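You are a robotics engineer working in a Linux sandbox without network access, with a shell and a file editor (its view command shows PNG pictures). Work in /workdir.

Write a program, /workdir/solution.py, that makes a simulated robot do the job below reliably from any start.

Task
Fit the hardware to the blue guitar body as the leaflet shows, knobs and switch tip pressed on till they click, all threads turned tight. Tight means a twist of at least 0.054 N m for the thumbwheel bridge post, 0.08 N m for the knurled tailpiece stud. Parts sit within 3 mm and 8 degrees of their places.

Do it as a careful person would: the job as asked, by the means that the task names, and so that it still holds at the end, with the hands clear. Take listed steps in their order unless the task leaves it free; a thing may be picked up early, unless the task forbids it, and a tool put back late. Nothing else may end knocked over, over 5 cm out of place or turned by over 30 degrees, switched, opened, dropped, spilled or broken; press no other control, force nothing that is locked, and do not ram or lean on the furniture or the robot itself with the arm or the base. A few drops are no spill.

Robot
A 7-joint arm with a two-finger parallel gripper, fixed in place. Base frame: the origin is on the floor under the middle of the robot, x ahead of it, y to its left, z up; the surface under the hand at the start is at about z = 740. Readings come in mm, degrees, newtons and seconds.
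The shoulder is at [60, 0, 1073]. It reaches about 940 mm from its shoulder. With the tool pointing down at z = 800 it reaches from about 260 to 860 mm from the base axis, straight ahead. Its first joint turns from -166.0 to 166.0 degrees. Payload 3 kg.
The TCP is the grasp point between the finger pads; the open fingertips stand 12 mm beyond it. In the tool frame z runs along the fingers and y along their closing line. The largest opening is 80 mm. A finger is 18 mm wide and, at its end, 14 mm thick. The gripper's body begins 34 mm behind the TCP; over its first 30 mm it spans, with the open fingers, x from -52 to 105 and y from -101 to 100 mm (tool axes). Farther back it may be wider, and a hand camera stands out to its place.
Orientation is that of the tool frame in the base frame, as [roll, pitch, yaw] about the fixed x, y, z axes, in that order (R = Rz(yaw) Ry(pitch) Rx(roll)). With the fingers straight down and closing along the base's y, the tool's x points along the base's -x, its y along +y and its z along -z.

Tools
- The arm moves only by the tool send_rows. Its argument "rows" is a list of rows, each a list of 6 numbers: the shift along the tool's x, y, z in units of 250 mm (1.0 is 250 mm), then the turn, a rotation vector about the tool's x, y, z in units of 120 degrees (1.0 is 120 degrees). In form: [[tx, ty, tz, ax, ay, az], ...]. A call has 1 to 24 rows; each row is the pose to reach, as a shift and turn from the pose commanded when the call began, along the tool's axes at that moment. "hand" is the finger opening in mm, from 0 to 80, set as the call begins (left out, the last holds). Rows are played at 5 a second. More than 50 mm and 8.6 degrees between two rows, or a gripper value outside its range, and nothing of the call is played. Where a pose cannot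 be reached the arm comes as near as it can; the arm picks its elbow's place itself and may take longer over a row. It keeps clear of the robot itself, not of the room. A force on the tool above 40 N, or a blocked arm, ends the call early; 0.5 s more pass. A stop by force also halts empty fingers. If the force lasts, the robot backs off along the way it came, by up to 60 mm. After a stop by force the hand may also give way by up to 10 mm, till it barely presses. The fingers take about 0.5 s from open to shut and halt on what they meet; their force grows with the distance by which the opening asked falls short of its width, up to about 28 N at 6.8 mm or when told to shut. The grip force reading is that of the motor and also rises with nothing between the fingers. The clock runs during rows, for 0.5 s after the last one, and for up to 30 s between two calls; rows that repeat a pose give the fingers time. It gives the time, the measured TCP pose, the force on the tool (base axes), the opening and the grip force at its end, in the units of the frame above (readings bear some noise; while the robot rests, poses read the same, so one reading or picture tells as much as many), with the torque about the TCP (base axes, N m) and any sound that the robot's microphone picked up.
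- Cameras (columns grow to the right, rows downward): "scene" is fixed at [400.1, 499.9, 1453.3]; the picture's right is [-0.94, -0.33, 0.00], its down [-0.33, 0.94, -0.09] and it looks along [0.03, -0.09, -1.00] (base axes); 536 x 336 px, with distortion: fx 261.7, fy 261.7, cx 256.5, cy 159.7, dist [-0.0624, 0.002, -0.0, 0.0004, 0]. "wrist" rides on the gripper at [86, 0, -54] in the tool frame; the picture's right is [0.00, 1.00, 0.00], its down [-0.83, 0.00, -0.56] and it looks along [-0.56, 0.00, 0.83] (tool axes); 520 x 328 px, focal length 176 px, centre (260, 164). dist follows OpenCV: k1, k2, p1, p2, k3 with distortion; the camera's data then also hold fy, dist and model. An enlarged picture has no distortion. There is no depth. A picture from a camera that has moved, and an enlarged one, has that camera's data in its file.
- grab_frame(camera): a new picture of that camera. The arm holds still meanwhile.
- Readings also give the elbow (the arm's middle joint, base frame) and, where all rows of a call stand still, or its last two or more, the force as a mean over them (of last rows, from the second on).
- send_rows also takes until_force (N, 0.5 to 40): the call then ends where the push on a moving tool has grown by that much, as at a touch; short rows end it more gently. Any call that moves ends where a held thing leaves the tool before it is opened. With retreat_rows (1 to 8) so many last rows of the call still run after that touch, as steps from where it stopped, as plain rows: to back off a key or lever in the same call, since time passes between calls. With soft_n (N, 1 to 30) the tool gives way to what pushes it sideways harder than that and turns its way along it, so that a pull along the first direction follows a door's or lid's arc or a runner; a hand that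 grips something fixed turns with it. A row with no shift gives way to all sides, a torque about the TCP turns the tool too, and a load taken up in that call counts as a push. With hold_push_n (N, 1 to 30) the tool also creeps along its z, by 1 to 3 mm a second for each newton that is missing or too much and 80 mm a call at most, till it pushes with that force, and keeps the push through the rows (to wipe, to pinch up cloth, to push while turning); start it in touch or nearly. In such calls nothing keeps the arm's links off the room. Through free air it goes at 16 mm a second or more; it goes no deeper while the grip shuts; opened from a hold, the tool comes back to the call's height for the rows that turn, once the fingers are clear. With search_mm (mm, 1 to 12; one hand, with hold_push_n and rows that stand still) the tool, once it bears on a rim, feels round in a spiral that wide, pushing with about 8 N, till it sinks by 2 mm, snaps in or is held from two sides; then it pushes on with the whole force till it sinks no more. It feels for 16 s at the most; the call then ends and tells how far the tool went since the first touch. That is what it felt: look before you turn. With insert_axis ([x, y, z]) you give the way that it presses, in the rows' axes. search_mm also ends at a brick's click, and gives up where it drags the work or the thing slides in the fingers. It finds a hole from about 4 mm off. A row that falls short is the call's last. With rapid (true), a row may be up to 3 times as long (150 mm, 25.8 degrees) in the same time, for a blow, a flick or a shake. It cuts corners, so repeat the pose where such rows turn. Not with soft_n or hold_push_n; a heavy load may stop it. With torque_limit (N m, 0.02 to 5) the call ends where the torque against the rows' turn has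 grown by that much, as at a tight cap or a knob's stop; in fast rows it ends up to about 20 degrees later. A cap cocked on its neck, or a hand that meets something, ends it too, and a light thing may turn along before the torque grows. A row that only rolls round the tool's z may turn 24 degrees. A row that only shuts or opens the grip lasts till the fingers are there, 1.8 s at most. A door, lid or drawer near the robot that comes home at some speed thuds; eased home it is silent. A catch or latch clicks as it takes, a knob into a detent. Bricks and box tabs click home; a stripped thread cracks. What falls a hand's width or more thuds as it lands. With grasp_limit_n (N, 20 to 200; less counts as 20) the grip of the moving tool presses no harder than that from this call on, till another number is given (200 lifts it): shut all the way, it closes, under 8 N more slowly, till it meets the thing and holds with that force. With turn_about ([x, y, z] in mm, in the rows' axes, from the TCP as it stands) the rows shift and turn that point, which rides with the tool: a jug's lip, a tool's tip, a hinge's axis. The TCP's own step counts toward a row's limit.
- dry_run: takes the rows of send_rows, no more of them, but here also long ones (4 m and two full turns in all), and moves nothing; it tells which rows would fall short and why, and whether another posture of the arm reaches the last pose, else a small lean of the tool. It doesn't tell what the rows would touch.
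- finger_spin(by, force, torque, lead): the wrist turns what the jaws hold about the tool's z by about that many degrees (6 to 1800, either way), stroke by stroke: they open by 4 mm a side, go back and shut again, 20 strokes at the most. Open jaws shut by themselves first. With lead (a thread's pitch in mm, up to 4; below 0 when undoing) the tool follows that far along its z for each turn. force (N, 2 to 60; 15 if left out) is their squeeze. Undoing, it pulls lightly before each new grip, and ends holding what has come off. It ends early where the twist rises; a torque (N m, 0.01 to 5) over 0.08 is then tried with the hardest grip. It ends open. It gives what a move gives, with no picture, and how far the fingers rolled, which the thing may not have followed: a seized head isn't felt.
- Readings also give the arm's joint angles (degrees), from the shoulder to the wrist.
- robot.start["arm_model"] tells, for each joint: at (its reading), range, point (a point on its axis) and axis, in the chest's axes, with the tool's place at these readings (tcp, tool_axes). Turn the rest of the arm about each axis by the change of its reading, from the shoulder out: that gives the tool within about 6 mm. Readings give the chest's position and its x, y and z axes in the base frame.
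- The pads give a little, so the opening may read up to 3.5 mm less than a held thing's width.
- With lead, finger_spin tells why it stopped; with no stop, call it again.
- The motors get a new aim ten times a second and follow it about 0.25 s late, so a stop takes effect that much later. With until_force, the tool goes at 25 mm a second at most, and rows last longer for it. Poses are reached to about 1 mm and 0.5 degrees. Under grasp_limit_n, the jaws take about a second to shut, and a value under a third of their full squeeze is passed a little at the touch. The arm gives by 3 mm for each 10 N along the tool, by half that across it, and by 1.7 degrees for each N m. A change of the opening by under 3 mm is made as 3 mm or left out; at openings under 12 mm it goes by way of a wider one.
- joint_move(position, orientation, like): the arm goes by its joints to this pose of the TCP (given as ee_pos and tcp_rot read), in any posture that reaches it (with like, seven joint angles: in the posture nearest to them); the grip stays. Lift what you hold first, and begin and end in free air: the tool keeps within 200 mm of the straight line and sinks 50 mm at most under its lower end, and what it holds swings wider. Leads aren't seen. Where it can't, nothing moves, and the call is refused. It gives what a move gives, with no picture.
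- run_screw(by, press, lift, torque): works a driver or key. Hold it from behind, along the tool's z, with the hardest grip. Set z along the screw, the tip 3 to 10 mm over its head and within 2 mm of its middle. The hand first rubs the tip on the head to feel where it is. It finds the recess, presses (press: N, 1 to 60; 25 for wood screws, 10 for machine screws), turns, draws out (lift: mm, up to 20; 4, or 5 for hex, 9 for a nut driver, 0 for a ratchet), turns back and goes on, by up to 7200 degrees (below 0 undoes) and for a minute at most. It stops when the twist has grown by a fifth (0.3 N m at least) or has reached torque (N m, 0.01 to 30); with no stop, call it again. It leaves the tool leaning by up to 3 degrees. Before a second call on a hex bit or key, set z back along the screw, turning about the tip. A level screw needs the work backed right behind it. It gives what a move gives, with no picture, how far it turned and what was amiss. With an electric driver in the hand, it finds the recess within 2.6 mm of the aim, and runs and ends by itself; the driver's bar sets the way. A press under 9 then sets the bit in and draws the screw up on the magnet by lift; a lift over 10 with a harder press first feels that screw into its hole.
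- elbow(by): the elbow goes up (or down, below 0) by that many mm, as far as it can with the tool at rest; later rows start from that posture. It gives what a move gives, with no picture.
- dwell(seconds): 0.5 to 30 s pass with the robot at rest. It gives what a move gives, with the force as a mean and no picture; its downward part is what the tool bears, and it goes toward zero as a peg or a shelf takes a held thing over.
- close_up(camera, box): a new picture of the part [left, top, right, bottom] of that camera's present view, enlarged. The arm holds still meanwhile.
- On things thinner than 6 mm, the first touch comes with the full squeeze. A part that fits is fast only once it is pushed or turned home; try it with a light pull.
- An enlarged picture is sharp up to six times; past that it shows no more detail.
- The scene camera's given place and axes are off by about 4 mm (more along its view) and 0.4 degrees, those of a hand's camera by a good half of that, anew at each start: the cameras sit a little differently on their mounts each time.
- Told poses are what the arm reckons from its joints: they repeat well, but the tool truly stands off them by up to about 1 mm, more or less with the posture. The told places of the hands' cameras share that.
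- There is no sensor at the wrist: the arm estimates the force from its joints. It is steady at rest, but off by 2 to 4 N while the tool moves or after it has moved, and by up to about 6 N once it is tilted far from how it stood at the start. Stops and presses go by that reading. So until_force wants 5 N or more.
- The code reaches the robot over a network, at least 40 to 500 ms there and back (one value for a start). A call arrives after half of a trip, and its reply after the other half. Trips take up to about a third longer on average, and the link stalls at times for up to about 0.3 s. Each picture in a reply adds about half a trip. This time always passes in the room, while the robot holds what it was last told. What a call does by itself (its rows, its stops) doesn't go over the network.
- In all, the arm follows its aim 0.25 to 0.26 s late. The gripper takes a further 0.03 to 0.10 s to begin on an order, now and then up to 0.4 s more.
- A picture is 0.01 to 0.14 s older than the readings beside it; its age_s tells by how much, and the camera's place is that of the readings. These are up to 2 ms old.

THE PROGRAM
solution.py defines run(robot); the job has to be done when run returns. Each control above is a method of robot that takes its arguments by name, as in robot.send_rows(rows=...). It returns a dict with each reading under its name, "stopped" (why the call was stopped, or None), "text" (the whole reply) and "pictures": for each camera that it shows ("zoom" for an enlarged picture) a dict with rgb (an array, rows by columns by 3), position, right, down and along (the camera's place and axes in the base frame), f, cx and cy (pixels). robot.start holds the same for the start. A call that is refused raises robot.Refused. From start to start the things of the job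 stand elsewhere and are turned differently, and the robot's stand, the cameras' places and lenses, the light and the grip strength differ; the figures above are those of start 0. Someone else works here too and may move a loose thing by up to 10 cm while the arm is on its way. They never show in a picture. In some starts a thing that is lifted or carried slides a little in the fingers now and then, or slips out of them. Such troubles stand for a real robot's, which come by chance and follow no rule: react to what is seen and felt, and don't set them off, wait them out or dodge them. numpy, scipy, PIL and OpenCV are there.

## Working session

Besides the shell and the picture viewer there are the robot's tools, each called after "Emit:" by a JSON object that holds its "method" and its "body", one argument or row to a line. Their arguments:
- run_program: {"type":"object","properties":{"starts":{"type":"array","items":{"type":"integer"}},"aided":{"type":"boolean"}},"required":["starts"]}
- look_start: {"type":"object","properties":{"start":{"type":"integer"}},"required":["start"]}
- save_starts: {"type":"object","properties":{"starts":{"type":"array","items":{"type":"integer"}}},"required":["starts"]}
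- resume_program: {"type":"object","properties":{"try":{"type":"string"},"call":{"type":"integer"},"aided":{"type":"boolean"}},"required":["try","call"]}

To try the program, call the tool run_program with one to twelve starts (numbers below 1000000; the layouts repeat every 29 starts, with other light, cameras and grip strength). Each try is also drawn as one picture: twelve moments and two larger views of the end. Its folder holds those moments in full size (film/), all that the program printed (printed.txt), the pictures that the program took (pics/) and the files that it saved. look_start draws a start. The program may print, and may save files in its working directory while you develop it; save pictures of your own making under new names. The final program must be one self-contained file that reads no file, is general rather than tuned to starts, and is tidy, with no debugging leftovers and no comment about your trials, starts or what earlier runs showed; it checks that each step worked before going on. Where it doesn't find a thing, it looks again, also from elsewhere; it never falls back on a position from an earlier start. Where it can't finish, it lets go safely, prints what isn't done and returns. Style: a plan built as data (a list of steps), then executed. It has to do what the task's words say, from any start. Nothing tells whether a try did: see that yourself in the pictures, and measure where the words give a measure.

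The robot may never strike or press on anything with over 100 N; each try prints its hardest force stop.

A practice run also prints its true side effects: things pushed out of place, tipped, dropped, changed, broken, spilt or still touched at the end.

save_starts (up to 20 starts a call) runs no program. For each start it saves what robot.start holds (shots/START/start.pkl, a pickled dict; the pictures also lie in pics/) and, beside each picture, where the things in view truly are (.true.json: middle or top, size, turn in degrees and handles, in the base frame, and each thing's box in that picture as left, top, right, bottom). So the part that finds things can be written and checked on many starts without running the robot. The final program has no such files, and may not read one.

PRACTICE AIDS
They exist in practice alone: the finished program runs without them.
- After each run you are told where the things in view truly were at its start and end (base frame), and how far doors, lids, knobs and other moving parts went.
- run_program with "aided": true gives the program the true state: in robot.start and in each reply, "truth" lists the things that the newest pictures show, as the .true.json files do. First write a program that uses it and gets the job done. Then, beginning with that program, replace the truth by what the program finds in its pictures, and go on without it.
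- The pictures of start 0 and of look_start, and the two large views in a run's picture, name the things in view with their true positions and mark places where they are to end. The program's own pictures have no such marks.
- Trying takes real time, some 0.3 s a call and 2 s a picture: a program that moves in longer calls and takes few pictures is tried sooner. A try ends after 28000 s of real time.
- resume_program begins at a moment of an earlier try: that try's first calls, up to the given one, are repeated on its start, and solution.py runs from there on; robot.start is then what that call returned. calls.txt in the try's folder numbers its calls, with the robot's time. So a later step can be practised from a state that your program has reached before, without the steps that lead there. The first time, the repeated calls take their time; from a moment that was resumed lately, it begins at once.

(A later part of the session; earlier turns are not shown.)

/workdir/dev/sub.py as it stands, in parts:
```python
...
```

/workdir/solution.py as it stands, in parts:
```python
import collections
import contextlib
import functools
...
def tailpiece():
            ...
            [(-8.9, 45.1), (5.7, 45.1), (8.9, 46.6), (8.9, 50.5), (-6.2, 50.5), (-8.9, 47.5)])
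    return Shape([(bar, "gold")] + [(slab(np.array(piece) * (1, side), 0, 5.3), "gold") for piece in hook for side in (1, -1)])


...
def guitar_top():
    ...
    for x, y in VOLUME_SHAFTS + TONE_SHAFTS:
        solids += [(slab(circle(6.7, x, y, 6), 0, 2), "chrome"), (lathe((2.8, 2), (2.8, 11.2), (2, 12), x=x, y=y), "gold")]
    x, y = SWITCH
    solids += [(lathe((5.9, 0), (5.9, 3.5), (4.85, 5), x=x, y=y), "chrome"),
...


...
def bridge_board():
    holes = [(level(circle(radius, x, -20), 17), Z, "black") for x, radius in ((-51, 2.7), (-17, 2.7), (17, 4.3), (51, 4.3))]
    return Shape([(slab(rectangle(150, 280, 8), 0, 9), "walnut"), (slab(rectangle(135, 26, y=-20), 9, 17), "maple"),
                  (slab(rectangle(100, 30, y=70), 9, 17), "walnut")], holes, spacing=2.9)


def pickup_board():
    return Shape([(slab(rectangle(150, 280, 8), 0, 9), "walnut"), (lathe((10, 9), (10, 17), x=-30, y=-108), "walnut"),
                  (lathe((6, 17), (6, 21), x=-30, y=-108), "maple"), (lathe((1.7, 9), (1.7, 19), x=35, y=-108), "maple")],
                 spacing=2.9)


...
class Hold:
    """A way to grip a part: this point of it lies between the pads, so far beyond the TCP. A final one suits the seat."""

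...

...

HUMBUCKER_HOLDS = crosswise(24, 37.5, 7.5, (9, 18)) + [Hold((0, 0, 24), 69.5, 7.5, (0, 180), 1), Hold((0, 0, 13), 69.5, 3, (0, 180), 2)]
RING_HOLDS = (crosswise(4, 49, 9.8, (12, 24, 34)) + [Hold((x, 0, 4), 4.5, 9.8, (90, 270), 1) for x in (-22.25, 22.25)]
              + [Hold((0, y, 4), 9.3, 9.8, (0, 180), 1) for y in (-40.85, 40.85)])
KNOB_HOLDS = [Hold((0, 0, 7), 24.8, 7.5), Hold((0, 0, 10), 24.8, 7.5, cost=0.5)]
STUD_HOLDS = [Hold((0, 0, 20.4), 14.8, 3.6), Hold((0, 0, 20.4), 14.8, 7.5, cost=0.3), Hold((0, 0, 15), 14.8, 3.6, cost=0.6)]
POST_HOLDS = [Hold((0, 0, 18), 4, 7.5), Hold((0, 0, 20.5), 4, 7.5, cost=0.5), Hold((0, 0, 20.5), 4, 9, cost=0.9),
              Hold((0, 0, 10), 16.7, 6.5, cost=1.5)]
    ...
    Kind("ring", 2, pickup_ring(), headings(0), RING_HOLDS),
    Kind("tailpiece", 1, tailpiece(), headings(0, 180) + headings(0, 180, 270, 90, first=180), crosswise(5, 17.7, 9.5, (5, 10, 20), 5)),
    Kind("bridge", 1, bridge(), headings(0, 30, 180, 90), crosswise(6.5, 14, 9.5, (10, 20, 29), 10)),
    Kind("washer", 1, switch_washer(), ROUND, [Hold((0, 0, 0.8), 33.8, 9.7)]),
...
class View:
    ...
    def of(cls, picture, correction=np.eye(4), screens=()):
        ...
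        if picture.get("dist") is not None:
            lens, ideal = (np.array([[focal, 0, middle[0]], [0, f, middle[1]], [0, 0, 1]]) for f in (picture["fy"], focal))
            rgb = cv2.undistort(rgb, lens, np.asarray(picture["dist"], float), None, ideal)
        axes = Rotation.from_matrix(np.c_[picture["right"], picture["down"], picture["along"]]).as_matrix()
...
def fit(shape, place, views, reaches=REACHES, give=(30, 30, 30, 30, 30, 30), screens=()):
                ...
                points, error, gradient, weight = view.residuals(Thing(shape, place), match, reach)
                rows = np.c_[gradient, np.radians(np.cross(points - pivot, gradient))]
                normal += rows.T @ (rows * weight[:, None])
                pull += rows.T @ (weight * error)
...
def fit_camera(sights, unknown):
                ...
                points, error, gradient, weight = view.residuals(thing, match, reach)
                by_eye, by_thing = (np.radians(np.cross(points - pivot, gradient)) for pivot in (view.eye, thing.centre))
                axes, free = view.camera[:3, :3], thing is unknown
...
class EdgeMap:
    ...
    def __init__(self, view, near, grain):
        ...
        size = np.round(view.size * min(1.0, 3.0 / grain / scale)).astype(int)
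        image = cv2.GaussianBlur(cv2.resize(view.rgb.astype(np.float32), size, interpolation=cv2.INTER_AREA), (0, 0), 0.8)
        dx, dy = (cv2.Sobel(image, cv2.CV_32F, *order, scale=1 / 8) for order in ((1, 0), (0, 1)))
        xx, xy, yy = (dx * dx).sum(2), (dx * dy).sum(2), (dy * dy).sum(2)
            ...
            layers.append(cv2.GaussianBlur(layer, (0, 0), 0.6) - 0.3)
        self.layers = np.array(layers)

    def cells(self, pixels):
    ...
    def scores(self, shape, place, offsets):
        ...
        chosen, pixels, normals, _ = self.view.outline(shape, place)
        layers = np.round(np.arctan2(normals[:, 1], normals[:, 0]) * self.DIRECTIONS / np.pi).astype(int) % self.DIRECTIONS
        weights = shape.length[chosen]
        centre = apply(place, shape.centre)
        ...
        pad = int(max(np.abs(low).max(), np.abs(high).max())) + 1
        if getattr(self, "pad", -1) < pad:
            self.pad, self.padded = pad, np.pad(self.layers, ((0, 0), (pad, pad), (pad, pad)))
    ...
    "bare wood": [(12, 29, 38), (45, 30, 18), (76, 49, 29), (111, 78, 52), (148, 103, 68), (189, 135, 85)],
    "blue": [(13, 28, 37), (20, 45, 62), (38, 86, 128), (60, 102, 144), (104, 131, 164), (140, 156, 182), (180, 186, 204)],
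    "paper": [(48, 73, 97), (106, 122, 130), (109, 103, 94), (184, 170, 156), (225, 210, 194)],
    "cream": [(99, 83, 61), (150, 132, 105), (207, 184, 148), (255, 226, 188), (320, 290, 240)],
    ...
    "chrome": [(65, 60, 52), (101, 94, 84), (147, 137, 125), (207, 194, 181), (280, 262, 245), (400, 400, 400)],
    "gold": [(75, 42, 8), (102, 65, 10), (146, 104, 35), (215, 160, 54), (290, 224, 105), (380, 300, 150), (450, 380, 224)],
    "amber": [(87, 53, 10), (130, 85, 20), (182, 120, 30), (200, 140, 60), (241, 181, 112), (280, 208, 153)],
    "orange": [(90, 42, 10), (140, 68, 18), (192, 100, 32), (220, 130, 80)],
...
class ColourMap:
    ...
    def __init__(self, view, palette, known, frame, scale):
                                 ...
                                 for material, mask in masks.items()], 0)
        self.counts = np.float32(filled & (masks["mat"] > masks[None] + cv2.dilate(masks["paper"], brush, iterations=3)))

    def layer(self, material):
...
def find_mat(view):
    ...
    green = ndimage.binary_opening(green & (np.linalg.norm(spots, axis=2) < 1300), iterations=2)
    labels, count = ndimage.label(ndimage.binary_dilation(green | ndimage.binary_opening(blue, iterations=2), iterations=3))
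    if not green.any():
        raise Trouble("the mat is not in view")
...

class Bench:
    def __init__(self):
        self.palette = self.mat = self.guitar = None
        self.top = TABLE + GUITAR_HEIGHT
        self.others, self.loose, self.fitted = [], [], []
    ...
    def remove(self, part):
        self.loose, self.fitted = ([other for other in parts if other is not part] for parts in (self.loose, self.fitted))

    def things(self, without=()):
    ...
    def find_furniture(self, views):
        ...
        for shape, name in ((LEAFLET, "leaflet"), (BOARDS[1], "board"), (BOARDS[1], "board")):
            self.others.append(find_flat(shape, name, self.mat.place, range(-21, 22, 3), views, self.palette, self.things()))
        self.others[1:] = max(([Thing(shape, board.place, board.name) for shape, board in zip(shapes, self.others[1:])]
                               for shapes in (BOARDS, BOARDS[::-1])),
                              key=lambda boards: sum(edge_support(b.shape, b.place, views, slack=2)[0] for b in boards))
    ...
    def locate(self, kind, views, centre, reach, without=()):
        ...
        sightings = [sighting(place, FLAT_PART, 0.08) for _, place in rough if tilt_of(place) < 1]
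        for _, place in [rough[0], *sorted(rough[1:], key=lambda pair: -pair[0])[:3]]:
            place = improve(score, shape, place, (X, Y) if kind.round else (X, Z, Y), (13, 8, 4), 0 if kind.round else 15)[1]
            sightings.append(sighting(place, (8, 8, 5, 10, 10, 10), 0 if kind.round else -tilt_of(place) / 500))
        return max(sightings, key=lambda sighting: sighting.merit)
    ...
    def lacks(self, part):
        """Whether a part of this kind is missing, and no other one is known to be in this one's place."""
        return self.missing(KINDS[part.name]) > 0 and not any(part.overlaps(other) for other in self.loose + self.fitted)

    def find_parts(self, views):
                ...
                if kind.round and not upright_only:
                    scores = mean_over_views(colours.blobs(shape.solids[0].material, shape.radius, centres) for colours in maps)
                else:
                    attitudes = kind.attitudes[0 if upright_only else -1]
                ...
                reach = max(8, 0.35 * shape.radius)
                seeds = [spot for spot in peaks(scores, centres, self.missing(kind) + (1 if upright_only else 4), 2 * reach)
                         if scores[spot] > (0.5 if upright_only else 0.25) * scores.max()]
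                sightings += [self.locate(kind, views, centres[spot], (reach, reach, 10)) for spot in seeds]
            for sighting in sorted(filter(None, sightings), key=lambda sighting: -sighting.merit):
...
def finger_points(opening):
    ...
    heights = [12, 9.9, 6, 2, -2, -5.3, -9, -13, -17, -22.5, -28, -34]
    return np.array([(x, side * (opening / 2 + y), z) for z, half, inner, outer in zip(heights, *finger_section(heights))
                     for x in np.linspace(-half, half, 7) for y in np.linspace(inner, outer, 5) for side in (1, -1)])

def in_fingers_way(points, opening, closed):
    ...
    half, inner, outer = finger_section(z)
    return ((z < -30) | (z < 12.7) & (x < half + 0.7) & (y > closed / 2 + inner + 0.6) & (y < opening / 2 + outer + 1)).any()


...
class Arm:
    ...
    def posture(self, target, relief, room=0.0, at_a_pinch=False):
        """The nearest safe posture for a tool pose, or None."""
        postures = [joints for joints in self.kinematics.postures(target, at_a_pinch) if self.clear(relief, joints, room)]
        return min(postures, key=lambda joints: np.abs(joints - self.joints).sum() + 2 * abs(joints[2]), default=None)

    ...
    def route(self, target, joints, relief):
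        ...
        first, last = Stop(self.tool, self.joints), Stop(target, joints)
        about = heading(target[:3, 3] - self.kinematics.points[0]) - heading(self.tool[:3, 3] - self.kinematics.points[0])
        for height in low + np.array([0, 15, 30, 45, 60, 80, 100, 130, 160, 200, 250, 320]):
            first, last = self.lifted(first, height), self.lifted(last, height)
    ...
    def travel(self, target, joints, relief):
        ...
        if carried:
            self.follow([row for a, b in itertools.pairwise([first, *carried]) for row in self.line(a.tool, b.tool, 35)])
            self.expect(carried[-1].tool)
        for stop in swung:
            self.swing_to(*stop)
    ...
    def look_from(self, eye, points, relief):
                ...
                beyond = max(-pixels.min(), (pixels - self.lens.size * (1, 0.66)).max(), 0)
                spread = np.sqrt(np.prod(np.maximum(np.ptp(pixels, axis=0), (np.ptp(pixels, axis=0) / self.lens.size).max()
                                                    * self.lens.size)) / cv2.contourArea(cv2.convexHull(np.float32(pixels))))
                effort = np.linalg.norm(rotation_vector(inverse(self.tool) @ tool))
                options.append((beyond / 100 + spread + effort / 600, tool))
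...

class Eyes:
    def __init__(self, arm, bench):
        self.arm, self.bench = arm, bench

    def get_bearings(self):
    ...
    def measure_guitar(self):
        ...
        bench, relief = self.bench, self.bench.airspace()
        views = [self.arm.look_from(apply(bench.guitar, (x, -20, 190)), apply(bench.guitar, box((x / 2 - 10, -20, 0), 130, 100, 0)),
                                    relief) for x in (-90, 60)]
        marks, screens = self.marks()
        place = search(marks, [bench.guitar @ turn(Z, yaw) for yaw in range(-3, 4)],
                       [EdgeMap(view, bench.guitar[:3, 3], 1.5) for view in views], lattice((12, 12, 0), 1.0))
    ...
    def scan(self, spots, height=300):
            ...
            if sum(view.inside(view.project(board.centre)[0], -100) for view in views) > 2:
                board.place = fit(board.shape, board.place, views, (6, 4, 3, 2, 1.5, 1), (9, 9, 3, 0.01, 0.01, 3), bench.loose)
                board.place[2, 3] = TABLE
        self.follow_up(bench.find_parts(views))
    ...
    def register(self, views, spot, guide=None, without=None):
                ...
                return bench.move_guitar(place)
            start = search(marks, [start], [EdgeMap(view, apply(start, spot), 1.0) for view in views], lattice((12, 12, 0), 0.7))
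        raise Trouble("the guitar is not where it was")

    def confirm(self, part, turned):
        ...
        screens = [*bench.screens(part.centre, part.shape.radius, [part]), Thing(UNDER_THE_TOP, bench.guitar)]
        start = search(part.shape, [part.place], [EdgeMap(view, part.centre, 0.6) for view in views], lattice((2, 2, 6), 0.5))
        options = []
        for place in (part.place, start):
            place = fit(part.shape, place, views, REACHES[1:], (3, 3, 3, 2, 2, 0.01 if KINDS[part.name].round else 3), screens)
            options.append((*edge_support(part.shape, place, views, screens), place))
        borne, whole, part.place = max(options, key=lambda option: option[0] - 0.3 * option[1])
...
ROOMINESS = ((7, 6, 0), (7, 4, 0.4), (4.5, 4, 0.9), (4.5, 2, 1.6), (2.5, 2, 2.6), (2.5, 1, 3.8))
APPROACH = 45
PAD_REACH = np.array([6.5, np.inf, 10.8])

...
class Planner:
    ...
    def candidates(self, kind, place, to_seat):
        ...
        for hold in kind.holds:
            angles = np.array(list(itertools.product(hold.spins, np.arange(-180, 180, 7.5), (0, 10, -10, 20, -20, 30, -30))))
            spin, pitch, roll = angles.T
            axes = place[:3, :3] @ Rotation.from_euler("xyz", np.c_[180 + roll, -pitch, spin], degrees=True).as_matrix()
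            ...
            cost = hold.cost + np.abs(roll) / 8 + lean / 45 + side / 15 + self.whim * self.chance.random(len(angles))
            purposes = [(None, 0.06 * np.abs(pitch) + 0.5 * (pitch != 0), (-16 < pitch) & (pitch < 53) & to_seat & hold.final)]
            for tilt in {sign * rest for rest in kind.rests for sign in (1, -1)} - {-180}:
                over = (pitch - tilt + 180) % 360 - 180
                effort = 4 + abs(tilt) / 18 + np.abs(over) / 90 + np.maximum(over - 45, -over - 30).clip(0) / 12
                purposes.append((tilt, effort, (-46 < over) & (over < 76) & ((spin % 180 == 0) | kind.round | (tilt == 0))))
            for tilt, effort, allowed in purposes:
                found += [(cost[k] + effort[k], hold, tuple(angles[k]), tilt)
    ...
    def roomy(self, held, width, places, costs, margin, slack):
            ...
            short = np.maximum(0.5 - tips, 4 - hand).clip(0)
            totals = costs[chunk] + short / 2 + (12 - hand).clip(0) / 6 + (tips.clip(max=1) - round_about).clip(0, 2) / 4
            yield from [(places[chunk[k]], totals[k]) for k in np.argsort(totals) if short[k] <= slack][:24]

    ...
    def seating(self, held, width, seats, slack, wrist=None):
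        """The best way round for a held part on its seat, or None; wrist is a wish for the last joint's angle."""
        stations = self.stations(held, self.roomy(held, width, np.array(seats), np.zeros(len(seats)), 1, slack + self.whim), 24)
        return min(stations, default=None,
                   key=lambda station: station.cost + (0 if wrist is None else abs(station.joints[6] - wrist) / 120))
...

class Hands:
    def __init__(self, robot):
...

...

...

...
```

```bash
cd /workdir && rm -rf /tmp/src018 && cp -r src /tmp/src018 && cat > /tmp/p4.py <<'EOF'
exec(open('/workdir/dev/sub.py').read())
sub(10,"import collections\n",'''"""Fits the hardware to the blue guitar body.

PLAN, near the end of this file, lists the parts in the leaflet's order, and run() works through it. Each part is
found by fitting a model of it to pictures from the hand camera, gripped (and first stood upright, if it lies badly),
brought to its seat by sight and by touch, and checked there before the next one is begun.
"""

import collections
''')
sub(20,'''    return Shape([(bar, "gold")] + [(slab(np.array(piece) * (1, side), 0, 5.3), "gold") for piece in hook for side in (1, -1)])''',
'''    hooks = [slab(np.array(piece) * (1, side), 0, 5.3) for piece in hook for side in (1, -1)]
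    return Shape([(points, "gold") for points in (bar, *hooks)])''')
sub(20,'''(slab(circle(6.7, x, y, 6), 0, 2), "chrome"), (lathe''','''(slab(circle(6.7, x, y, 6), 0, 2), "chrome"),
                   (lathe''')
sub(20,'''17), Z, "black") for x, radius in''','''17), Z, "black")
             for x, radius in''')
sub(20,'''(lathe((6, 17), (6, 21), x=-30, y=-108), "maple"), (lathe((1.7, 9), (1.7, 19), x=35, y=-108), "maple")],
                 spacing=2.9)''','''(lathe((6, 17), (6, 21), x=-30, y=-108), "maple"),
                  (lathe((1.7, 9), (1.7, 19), x=35, y=-108), "maple")], spacing=2.9)''')
sub(25,'''"""A way to grip a part: this point of it lies between the pads, so far beyond the TCP. A final one suits the seat."""''',
'''"""A way to grip a part: a point of it that lies between the pads, so far beyond the TCP.

    The spins are the ways round that the hand may stand. A final hold also suits the part's seat.
    """''')
sub(25,'''HUMBUCKER_HOLDS = crosswise(24, 37.5, 7.5, (9, 18)) + [Hold((0, 0, 24), 69.5, 7.5, (0, 180), 1), Hold((0, 0, 13), 69.5, 3, (0, 180), 2)]
RING_HOLDS = (crosswise(4, 49, 9.8, (12, 24, 34)) + [Hold((x, 0, 4), 4.5, 9.8, (90, 270), 1) for x in (-22.25, 22.25)]
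              + [Hold((0, y, 4), 9.3, 9.8, (0, 180), 1) for y in (-40.85, 40.85)])''',
'''HUMBUCKER_HOLDS = [*crosswise(24, 37.5, 7.5, (9, 18)),
                   Hold((0, 0, 24), 69.5, 7.5, (0, 180), cost=1), Hold((0, 0, 13), 69.5, 3, (0, 180), cost=2)]
RING_HOLDS = [*crosswise(4, 49, 9.8, (12, 24, 34)),
              *[Hold((x, 0, 4), 4.5, 9.8, (90, 270), cost=1) for x in (-22.25, 22.25)],
              *[Hold((0, y, 4), 9.3, 9.8, (0, 180), cost=1) for y in (-40.85, 40.85)]]''')
sub(25,"14.8, 7.5, cost=0.3), Hold((0, 0, 15)","14.8, 7.5, cost=0.3),\n              Hold((0, 0, 15)")
sub(25,"first=180), crosswise(5, 17.7","first=180),\n         crosswise(5, 17.7")
sub(30,'''[0, 0, 1]]) for f in (picture["fy"], focal))''','''[0, 0, 1]])
                           for f in (picture["fy"], focal))''')
sub(30,'''gradient)) for pivot in (view.eye, thing.centre))''','''gradient))
                                    for pivot in (view.eye, thing.centre))''')
sub(30,'''        image = cv2.GaussianBlur(cv2.resize(view.rgb.astype(np.float32), size, interpolation=cv2.INTER_AREA), (0, 0), 0.8)
''','''        image = cv2.resize(view.rgb.astype(np.float32), size, interpolation=cv2.INTER_AREA)
        image = cv2.GaussianBlur(image, (0, 0), 0.8)
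''')
sub(30,'''        layers = np.round(np.arctan2(normals[:, 1], normals[:, 0]) * self.DIRECTIONS / np.pi).astype(int) % self.DIRECTIONS
''','''        angles = np.arctan2(normals[:, 1], normals[:, 0])
        layers = np.round(angles * self.DIRECTIONS / np.pi).astype(int) % self.DIRECTIONS
''')
sub(30,'''        self.layers = np.array(layers)
''','''        self.layers = self.padded = np.array(layers)
        self.pad = 0
''')
sub(30,'''if getattr(self, "pad", -1) < pad:''','''if self.pad < pad:''')
sub(35,"(140, 156, 182), (180, 186, 204)],","(140, 156, 182),\n             (180, 186, 204)],")
sub(35,"(380, 300, 150), (450, 380, 224)],","(380, 300, 150),\n             (450, 380, 224)],")
sub(35,'''        self.counts = np.float32(filled & (masks["mat"] > masks[None] + cv2.dilate(masks["paper"], brush, iterations=3)))
''','''        unknown = masks[None] + cv2.dilate(masks["paper"], brush, iterations=3)
        self.counts = np.float32(filled & (masks["mat"] > unknown))
''')
sub(40,'''    labels, count = ndimage.label(ndimage.binary_dilation(green | ndimage.binary_opening(blue, iterations=2), iterations=3))
''','''    blue = ndimage.binary_opening(blue, iterations=2)
    labels, _ = ndimage.label(ndimage.binary_dilation(green | blue, iterations=3))
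''')
sub(40,'''        self.loose, self.fitted = ([other for other in parts if other is not part] for parts in (self.loose, self.fitted))
''','''        self.loose = [other for other in self.loose if other is not part]
        self.fitted = [other for other in self.fitted if other is not part]
''')
sub(40,'''            self.others.append(find_flat(shape, name, self.mat.place, range(-21, 22, 3), views, self.palette, self.things()))
''','''            self.others.append(
                find_flat(shape, name, self.mat.place, range(-21, 22, 3), views, self.palette, self.things()))
''')
sub(40,'''        for _, place in [rough[0], *sorted(rough[1:], key=lambda pair: -pair[0])[:3]]:
            place = improve(score, shape, place, (X, Y) if kind.round else (X, Z, Y), (13, 8, 4), 0 if kind.round else 15)[1]
''','''        axes, stray = ((X, Y), 0) if kind.round else ((X, Z, Y), 15)
        for _, place in [rough[0], *sorted(rough[1:], key=lambda pair: -pair[0])[:3]]:
            place = improve(score, shape, place, axes, (13, 8, 4), stray)[1]
''')
sub(40,'''        return self.missing(KINDS[part.name]) > 0 and not any(part.overlaps(other) for other in self.loose + self.fitted)
''','''        return self.missing(KINDS[part.name]) > 0 and not any(map(part.overlaps, self.loose + self.fitted))
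''')
sub(40,'''                    scores = mean_over_views(colours.blobs(shape.solids[0].material, shape.radius, centres) for colours in maps)
''','''                    material = shape.solids[0].material
                    scores = mean_over_views(colours.blobs(material, shape.radius, centres) for colours in maps)
''')
sub(40,'''                seeds = [spot for spot in peaks(scores, centres, self.missing(kind) + (1 if upright_only else 4), 2 * reach)
                         if scores[spot] > (0.5 if upright_only else 0.25) * scores.max()]
''','''                extra, share = (1, 0.5) if upright_only else (4, 0.25)
                seeds = [spot for spot in peaks(scores, centres, self.missing(kind) + extra, 2 * reach)
                         if scores[spot] > share * scores.max()]
''')
sub(50,'''z) for z, half, inner, outer in zip(heights, *finger_section(heights))''','''z)
                     for z, half, inner, outer in zip(heights, *finger_section(heights))''')
sub(50,'''    return ((z < -30) | (z < 12.7) & (x < half + 0.7) & (y > closed / 2 + inner + 0.6) & (y < opening / 2 + outer + 1)).any()
''','''    swept = (z < 12.7) & (x < half + 0.7) & (y > closed / 2 + inner + 0.6) & (y < opening / 2 + outer + 1)
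    return (swept | (z < -30)).any()
''')
sub(50,'''self.kinematics.postures(target, at_a_pinch) if self.clear''','''self.kinematics.postures(target, at_a_pinch)
                    if self.clear''')
sub(50,'''        about = heading(target[:3, 3] - self.kinematics.points[0]) - heading(self.tool[:3, 3] - self.kinematics.points[0])
''','''        shoulder = self.kinematics.points[0]
        about = heading(target[:3, 3] - shoulder) - heading(self.tool[:3, 3] - shoulder)
''')
sub(50,'''            self.follow([row for a, b in itertools.pairwise([first, *carried]) for row in self.line(a.tool, b.tool, 35)])
''','''            self.follow([row for a, b in itertools.pairwise([first, *carried])
                         for row in self.line(a.tool, b.tool, 35)])
''')
sub(50,'''                spread = np.sqrt(np.prod(np.maximum(np.ptp(pixels, axis=0), (np.ptp(pixels, axis=0) / self.lens.size).max()
                                                    * self.lens.size)) / cv2.contourArea(cv2.convexHull(np.float32(pixels))))
''','''                frame = (np.ptp(pixels, axis=0) / self.lens.size).max() * self.lens.size
                spread = np.sqrt(frame.prod() / cv2.contourArea(cv2.convexHull(np.float32(pixels))))
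''')
sub(60,'''        views = [self.arm.look_from(apply(bench.guitar, (x, -20, 190)), apply(bench.guitar, box((x / 2 - 10, -20, 0), 130, 100, 0)),
                                    relief) for x in (-90, 60)]
''','''        views = [self.arm.look_from(apply(bench.guitar, (x, -20, 190)),
                                    apply(bench.guitar, box((x / 2 - 10, -20, 0), 130, 100, 0)), relief)
                 for x in (-90, 60)]
''')
sub(60,'''(6, 4, 3, 2, 1.5, 1), (9, 9, 3, 0.01, 0.01, 3), bench.loose)''','''(6, 4, 3, 2, 1.5, 1), (9, 9, 3, 0.01, 0.01, 3),
                                  bench.loose)''')
sub(60,'''            start = search(marks, [start], [EdgeMap(view, apply(start, spot), 1.0) for view in views], lattice((12, 12, 0), 0.7))
''','''            edges = [EdgeMap(view, apply(start, spot), 1.0) for view in views]
            start = search(marks, [start], edges, lattice((12, 12, 0), 0.7))
''')
sub(60,'''        start = search(part.shape, [part.place], [EdgeMap(view, part.centre, 0.6) for view in views], lattice((2, 2, 6), 0.5))
        options = []
        for place in (part.place, start):
            place = fit(part.shape, place, views, REACHES[1:], (3, 3, 3, 2, 2, 0.01 if KINDS[part.name].round else 3), screens)
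''','''        edges = [EdgeMap(view, part.centre, 0.6) for view in views]
        give, options = (3, 3, 3, 2, 2, 0.01 if KINDS[part.name].round else 3), []
        for start in (part.place, search(part.shape, [part.place], edges, lattice((2, 2, 6), 0.5))):
            place = fit(part.shape, start, views, REACHES[1:], give, screens)
''')
sub(70,'''            angles = np.array(list(itertools.product(hold.spins, np.arange(-180, 180, 7.5), (0, 10, -10, 20, -20, 30, -30))))
''','''            angles = np.array(list(itertools.product(hold.spins, PITCHES, ROLLS)))
''')
sub(70,"APPROACH = 45\n","PITCHES, ROLLS = np.arange(-180, 180, 7.5), (0, 10, -10, 20, -20, 30, -30)\nAPPROACH = 45\n")
sub(70,'''            purposes = [(None, 0.06 * np.abs(pitch) + 0.5 * (pitch != 0), (-16 < pitch) & (pitch < 53) & to_seat & hold.final)]
''','''            suits_seat = (-16 < pitch) & (pitch < 53) & to_seat & hold.final
            purposes = [(None, 0.06 * np.abs(pitch) + 0.5 * (pitch != 0), suits_seat)]
''')
sub(70,'''                purposes.append((tilt, effort, (-46 < over) & (over < 76) & ((spin % 180 == 0) | kind.round | (tilt == 0))))
''','''                turnable = (spin % 180 == 0) | kind.round | (tilt == 0)
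                purposes.append((tilt, effort, (-46 < over) & (over < 76) & turnable))
''')
sub(70,'''            totals = costs[chunk] + short / 2 + (12 - hand).clip(0) / 6 + (tips.clip(max=1) - round_about).clip(0, 2) / 4
''','''            hemmed_in = (tips.clip(max=1) - round_about).clip(0, 2)
            totals = costs[chunk] + short / 2 + (12 - hand).clip(0) / 6 + hemmed_in / 4
''')
sub(70,'''        stations = self.stations(held, self.roomy(held, width, np.array(seats), np.zeros(len(seats)), 1, slack + self.whim), 24)
        return min(stations, default=None,''','''        places = self.roomy(held, width, np.array(seats), np.zeros(len(seats)), 1, slack + self.whim)
        return min(self.stations(held, places, 24), default=None,''')
sub(80,'''"""Picks out a loose part of a kind, and measures how it lies. One that stands at the given point comes first."""''','''"""Picks out a loose part of a kind, and measures how it lies. One at the given point comes first."""''')
sub(80,'''            if (Relief([other], TABLE).under(points) > points[:, 2] + 3).mean() > 0.02 and other.centre[2] > part.centre[2]:
''','''            covered = (Relief([other], TABLE).under(points) > points[:, 2] + 3).mean()
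            if covered > 0.02 and other.centre[2] > part.centre[2]:
''')
sub(80,'''        return sorted((other for other in self.bench.loose if other is not part and distance(other) < apart), key=distance)
''','''        others = (other for other in self.bench.loose if other is not part)
        return sorted((other for other in others if distance(other) < apart), key=distance)
''')
sub(80,'''        over, near = self.lying_on(part), self.neighbours(part, 100)
        for other in [over] if over else sorted(near, key=lambda other: self.planner(part, other).grasp(part, seats) is None):
''','''        over = self.lying_on(part)
        others = [over] if over else sorted(
            self.neighbours(part, 100), key=lambda other: self.planner(part, other).grasp(part, seats) is None)
        for other in others:
''')
sub(85,'''                arm.feel(shift(z=self.bench.guitar[2, 3] + step.home + top - 14 - arm.tool[2, 3]) @ arm.tool, 1.2, force)
''','''                lowest = self.bench.guitar[2, 3] + step.home + top - 14
                arm.feel(shift(z=lowest - arm.tool[2, 3]) @ arm.tool, 1.2, force)
''')
sub(85,'''"""Turns a part into its bushing till the thread holds it. A slanting grip is first changed for an upright one."""''','''"""Turns a part into its bushing till the thread holds it. A slanting grip is changed for an upright one."""''')
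sub(85,'''            if joints is not None and np.abs(joints - station.joints).max() < 30 and arm.clear(relief, joints, 5):''','''            if joints is not None and np.abs(joints - station.joints).max() < 30 and arm.clear(relief, joints, 5):''')
sub(80,"class Hands:\n",'class Hands:\n    """Finds loose parts, takes them up and puts them down."""\n\n')
sub(85,"class Fitter(Hands):\n",'class Fitter(Hands):\n    """Carries out the steps of the plan. A step names its method: lay, screw, hook or press."""\n\n')
sub(60,"class Eyes:\n",'class Eyes:\n    """Takes the hand camera to where it sees well, and keeps what is known of the bench up to date."""\n\n')
sub(40,"class Bench:\n",'class Bench:\n    """The mat, the guitar\'s place, the leaflet and the boards (others), and the loose and the fitted parts."""\n\n')
EOF
python /tmp/p4.py; cat > dev/final.sh <<'EOF'
cd /workdir; cat src/*.py | grep -v '^\s*note(' > solution.py; python -c "import solution" && wc -l solution.py; awk 'length>120{print NR": "$0}' solution.py; grep -n 'note(\|note ' solution.py
EOF
sh dev/final.sh; python /tmp/unused.py; python - <<'EOF'
import importlib.util,sys,glob,re,numpy as np
def load(d):
    g={'note':lambda*a:None,'__name__':'m'}; import types; m=types.ModuleType('m'); sys.modules['m']=m; m.note=lambda*a:None
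    exec(''.join(open(f).read() for f in sorted(glob.glob(d+'/*.py'))),m.__dict__); return m
a,b=load('/tmp/src018'),load('/workdir/src')
for k in a.KINDS:
    A,B=a.KINDS[k],b.KINDS[k]; assert np.allclose(A.shape.at,B.shape.at); assert [vars(h) for h in A.holds]==[vars(h) for h in B.holds],k
print('same')
EOF
```

```text
2495 solution.py
same
```

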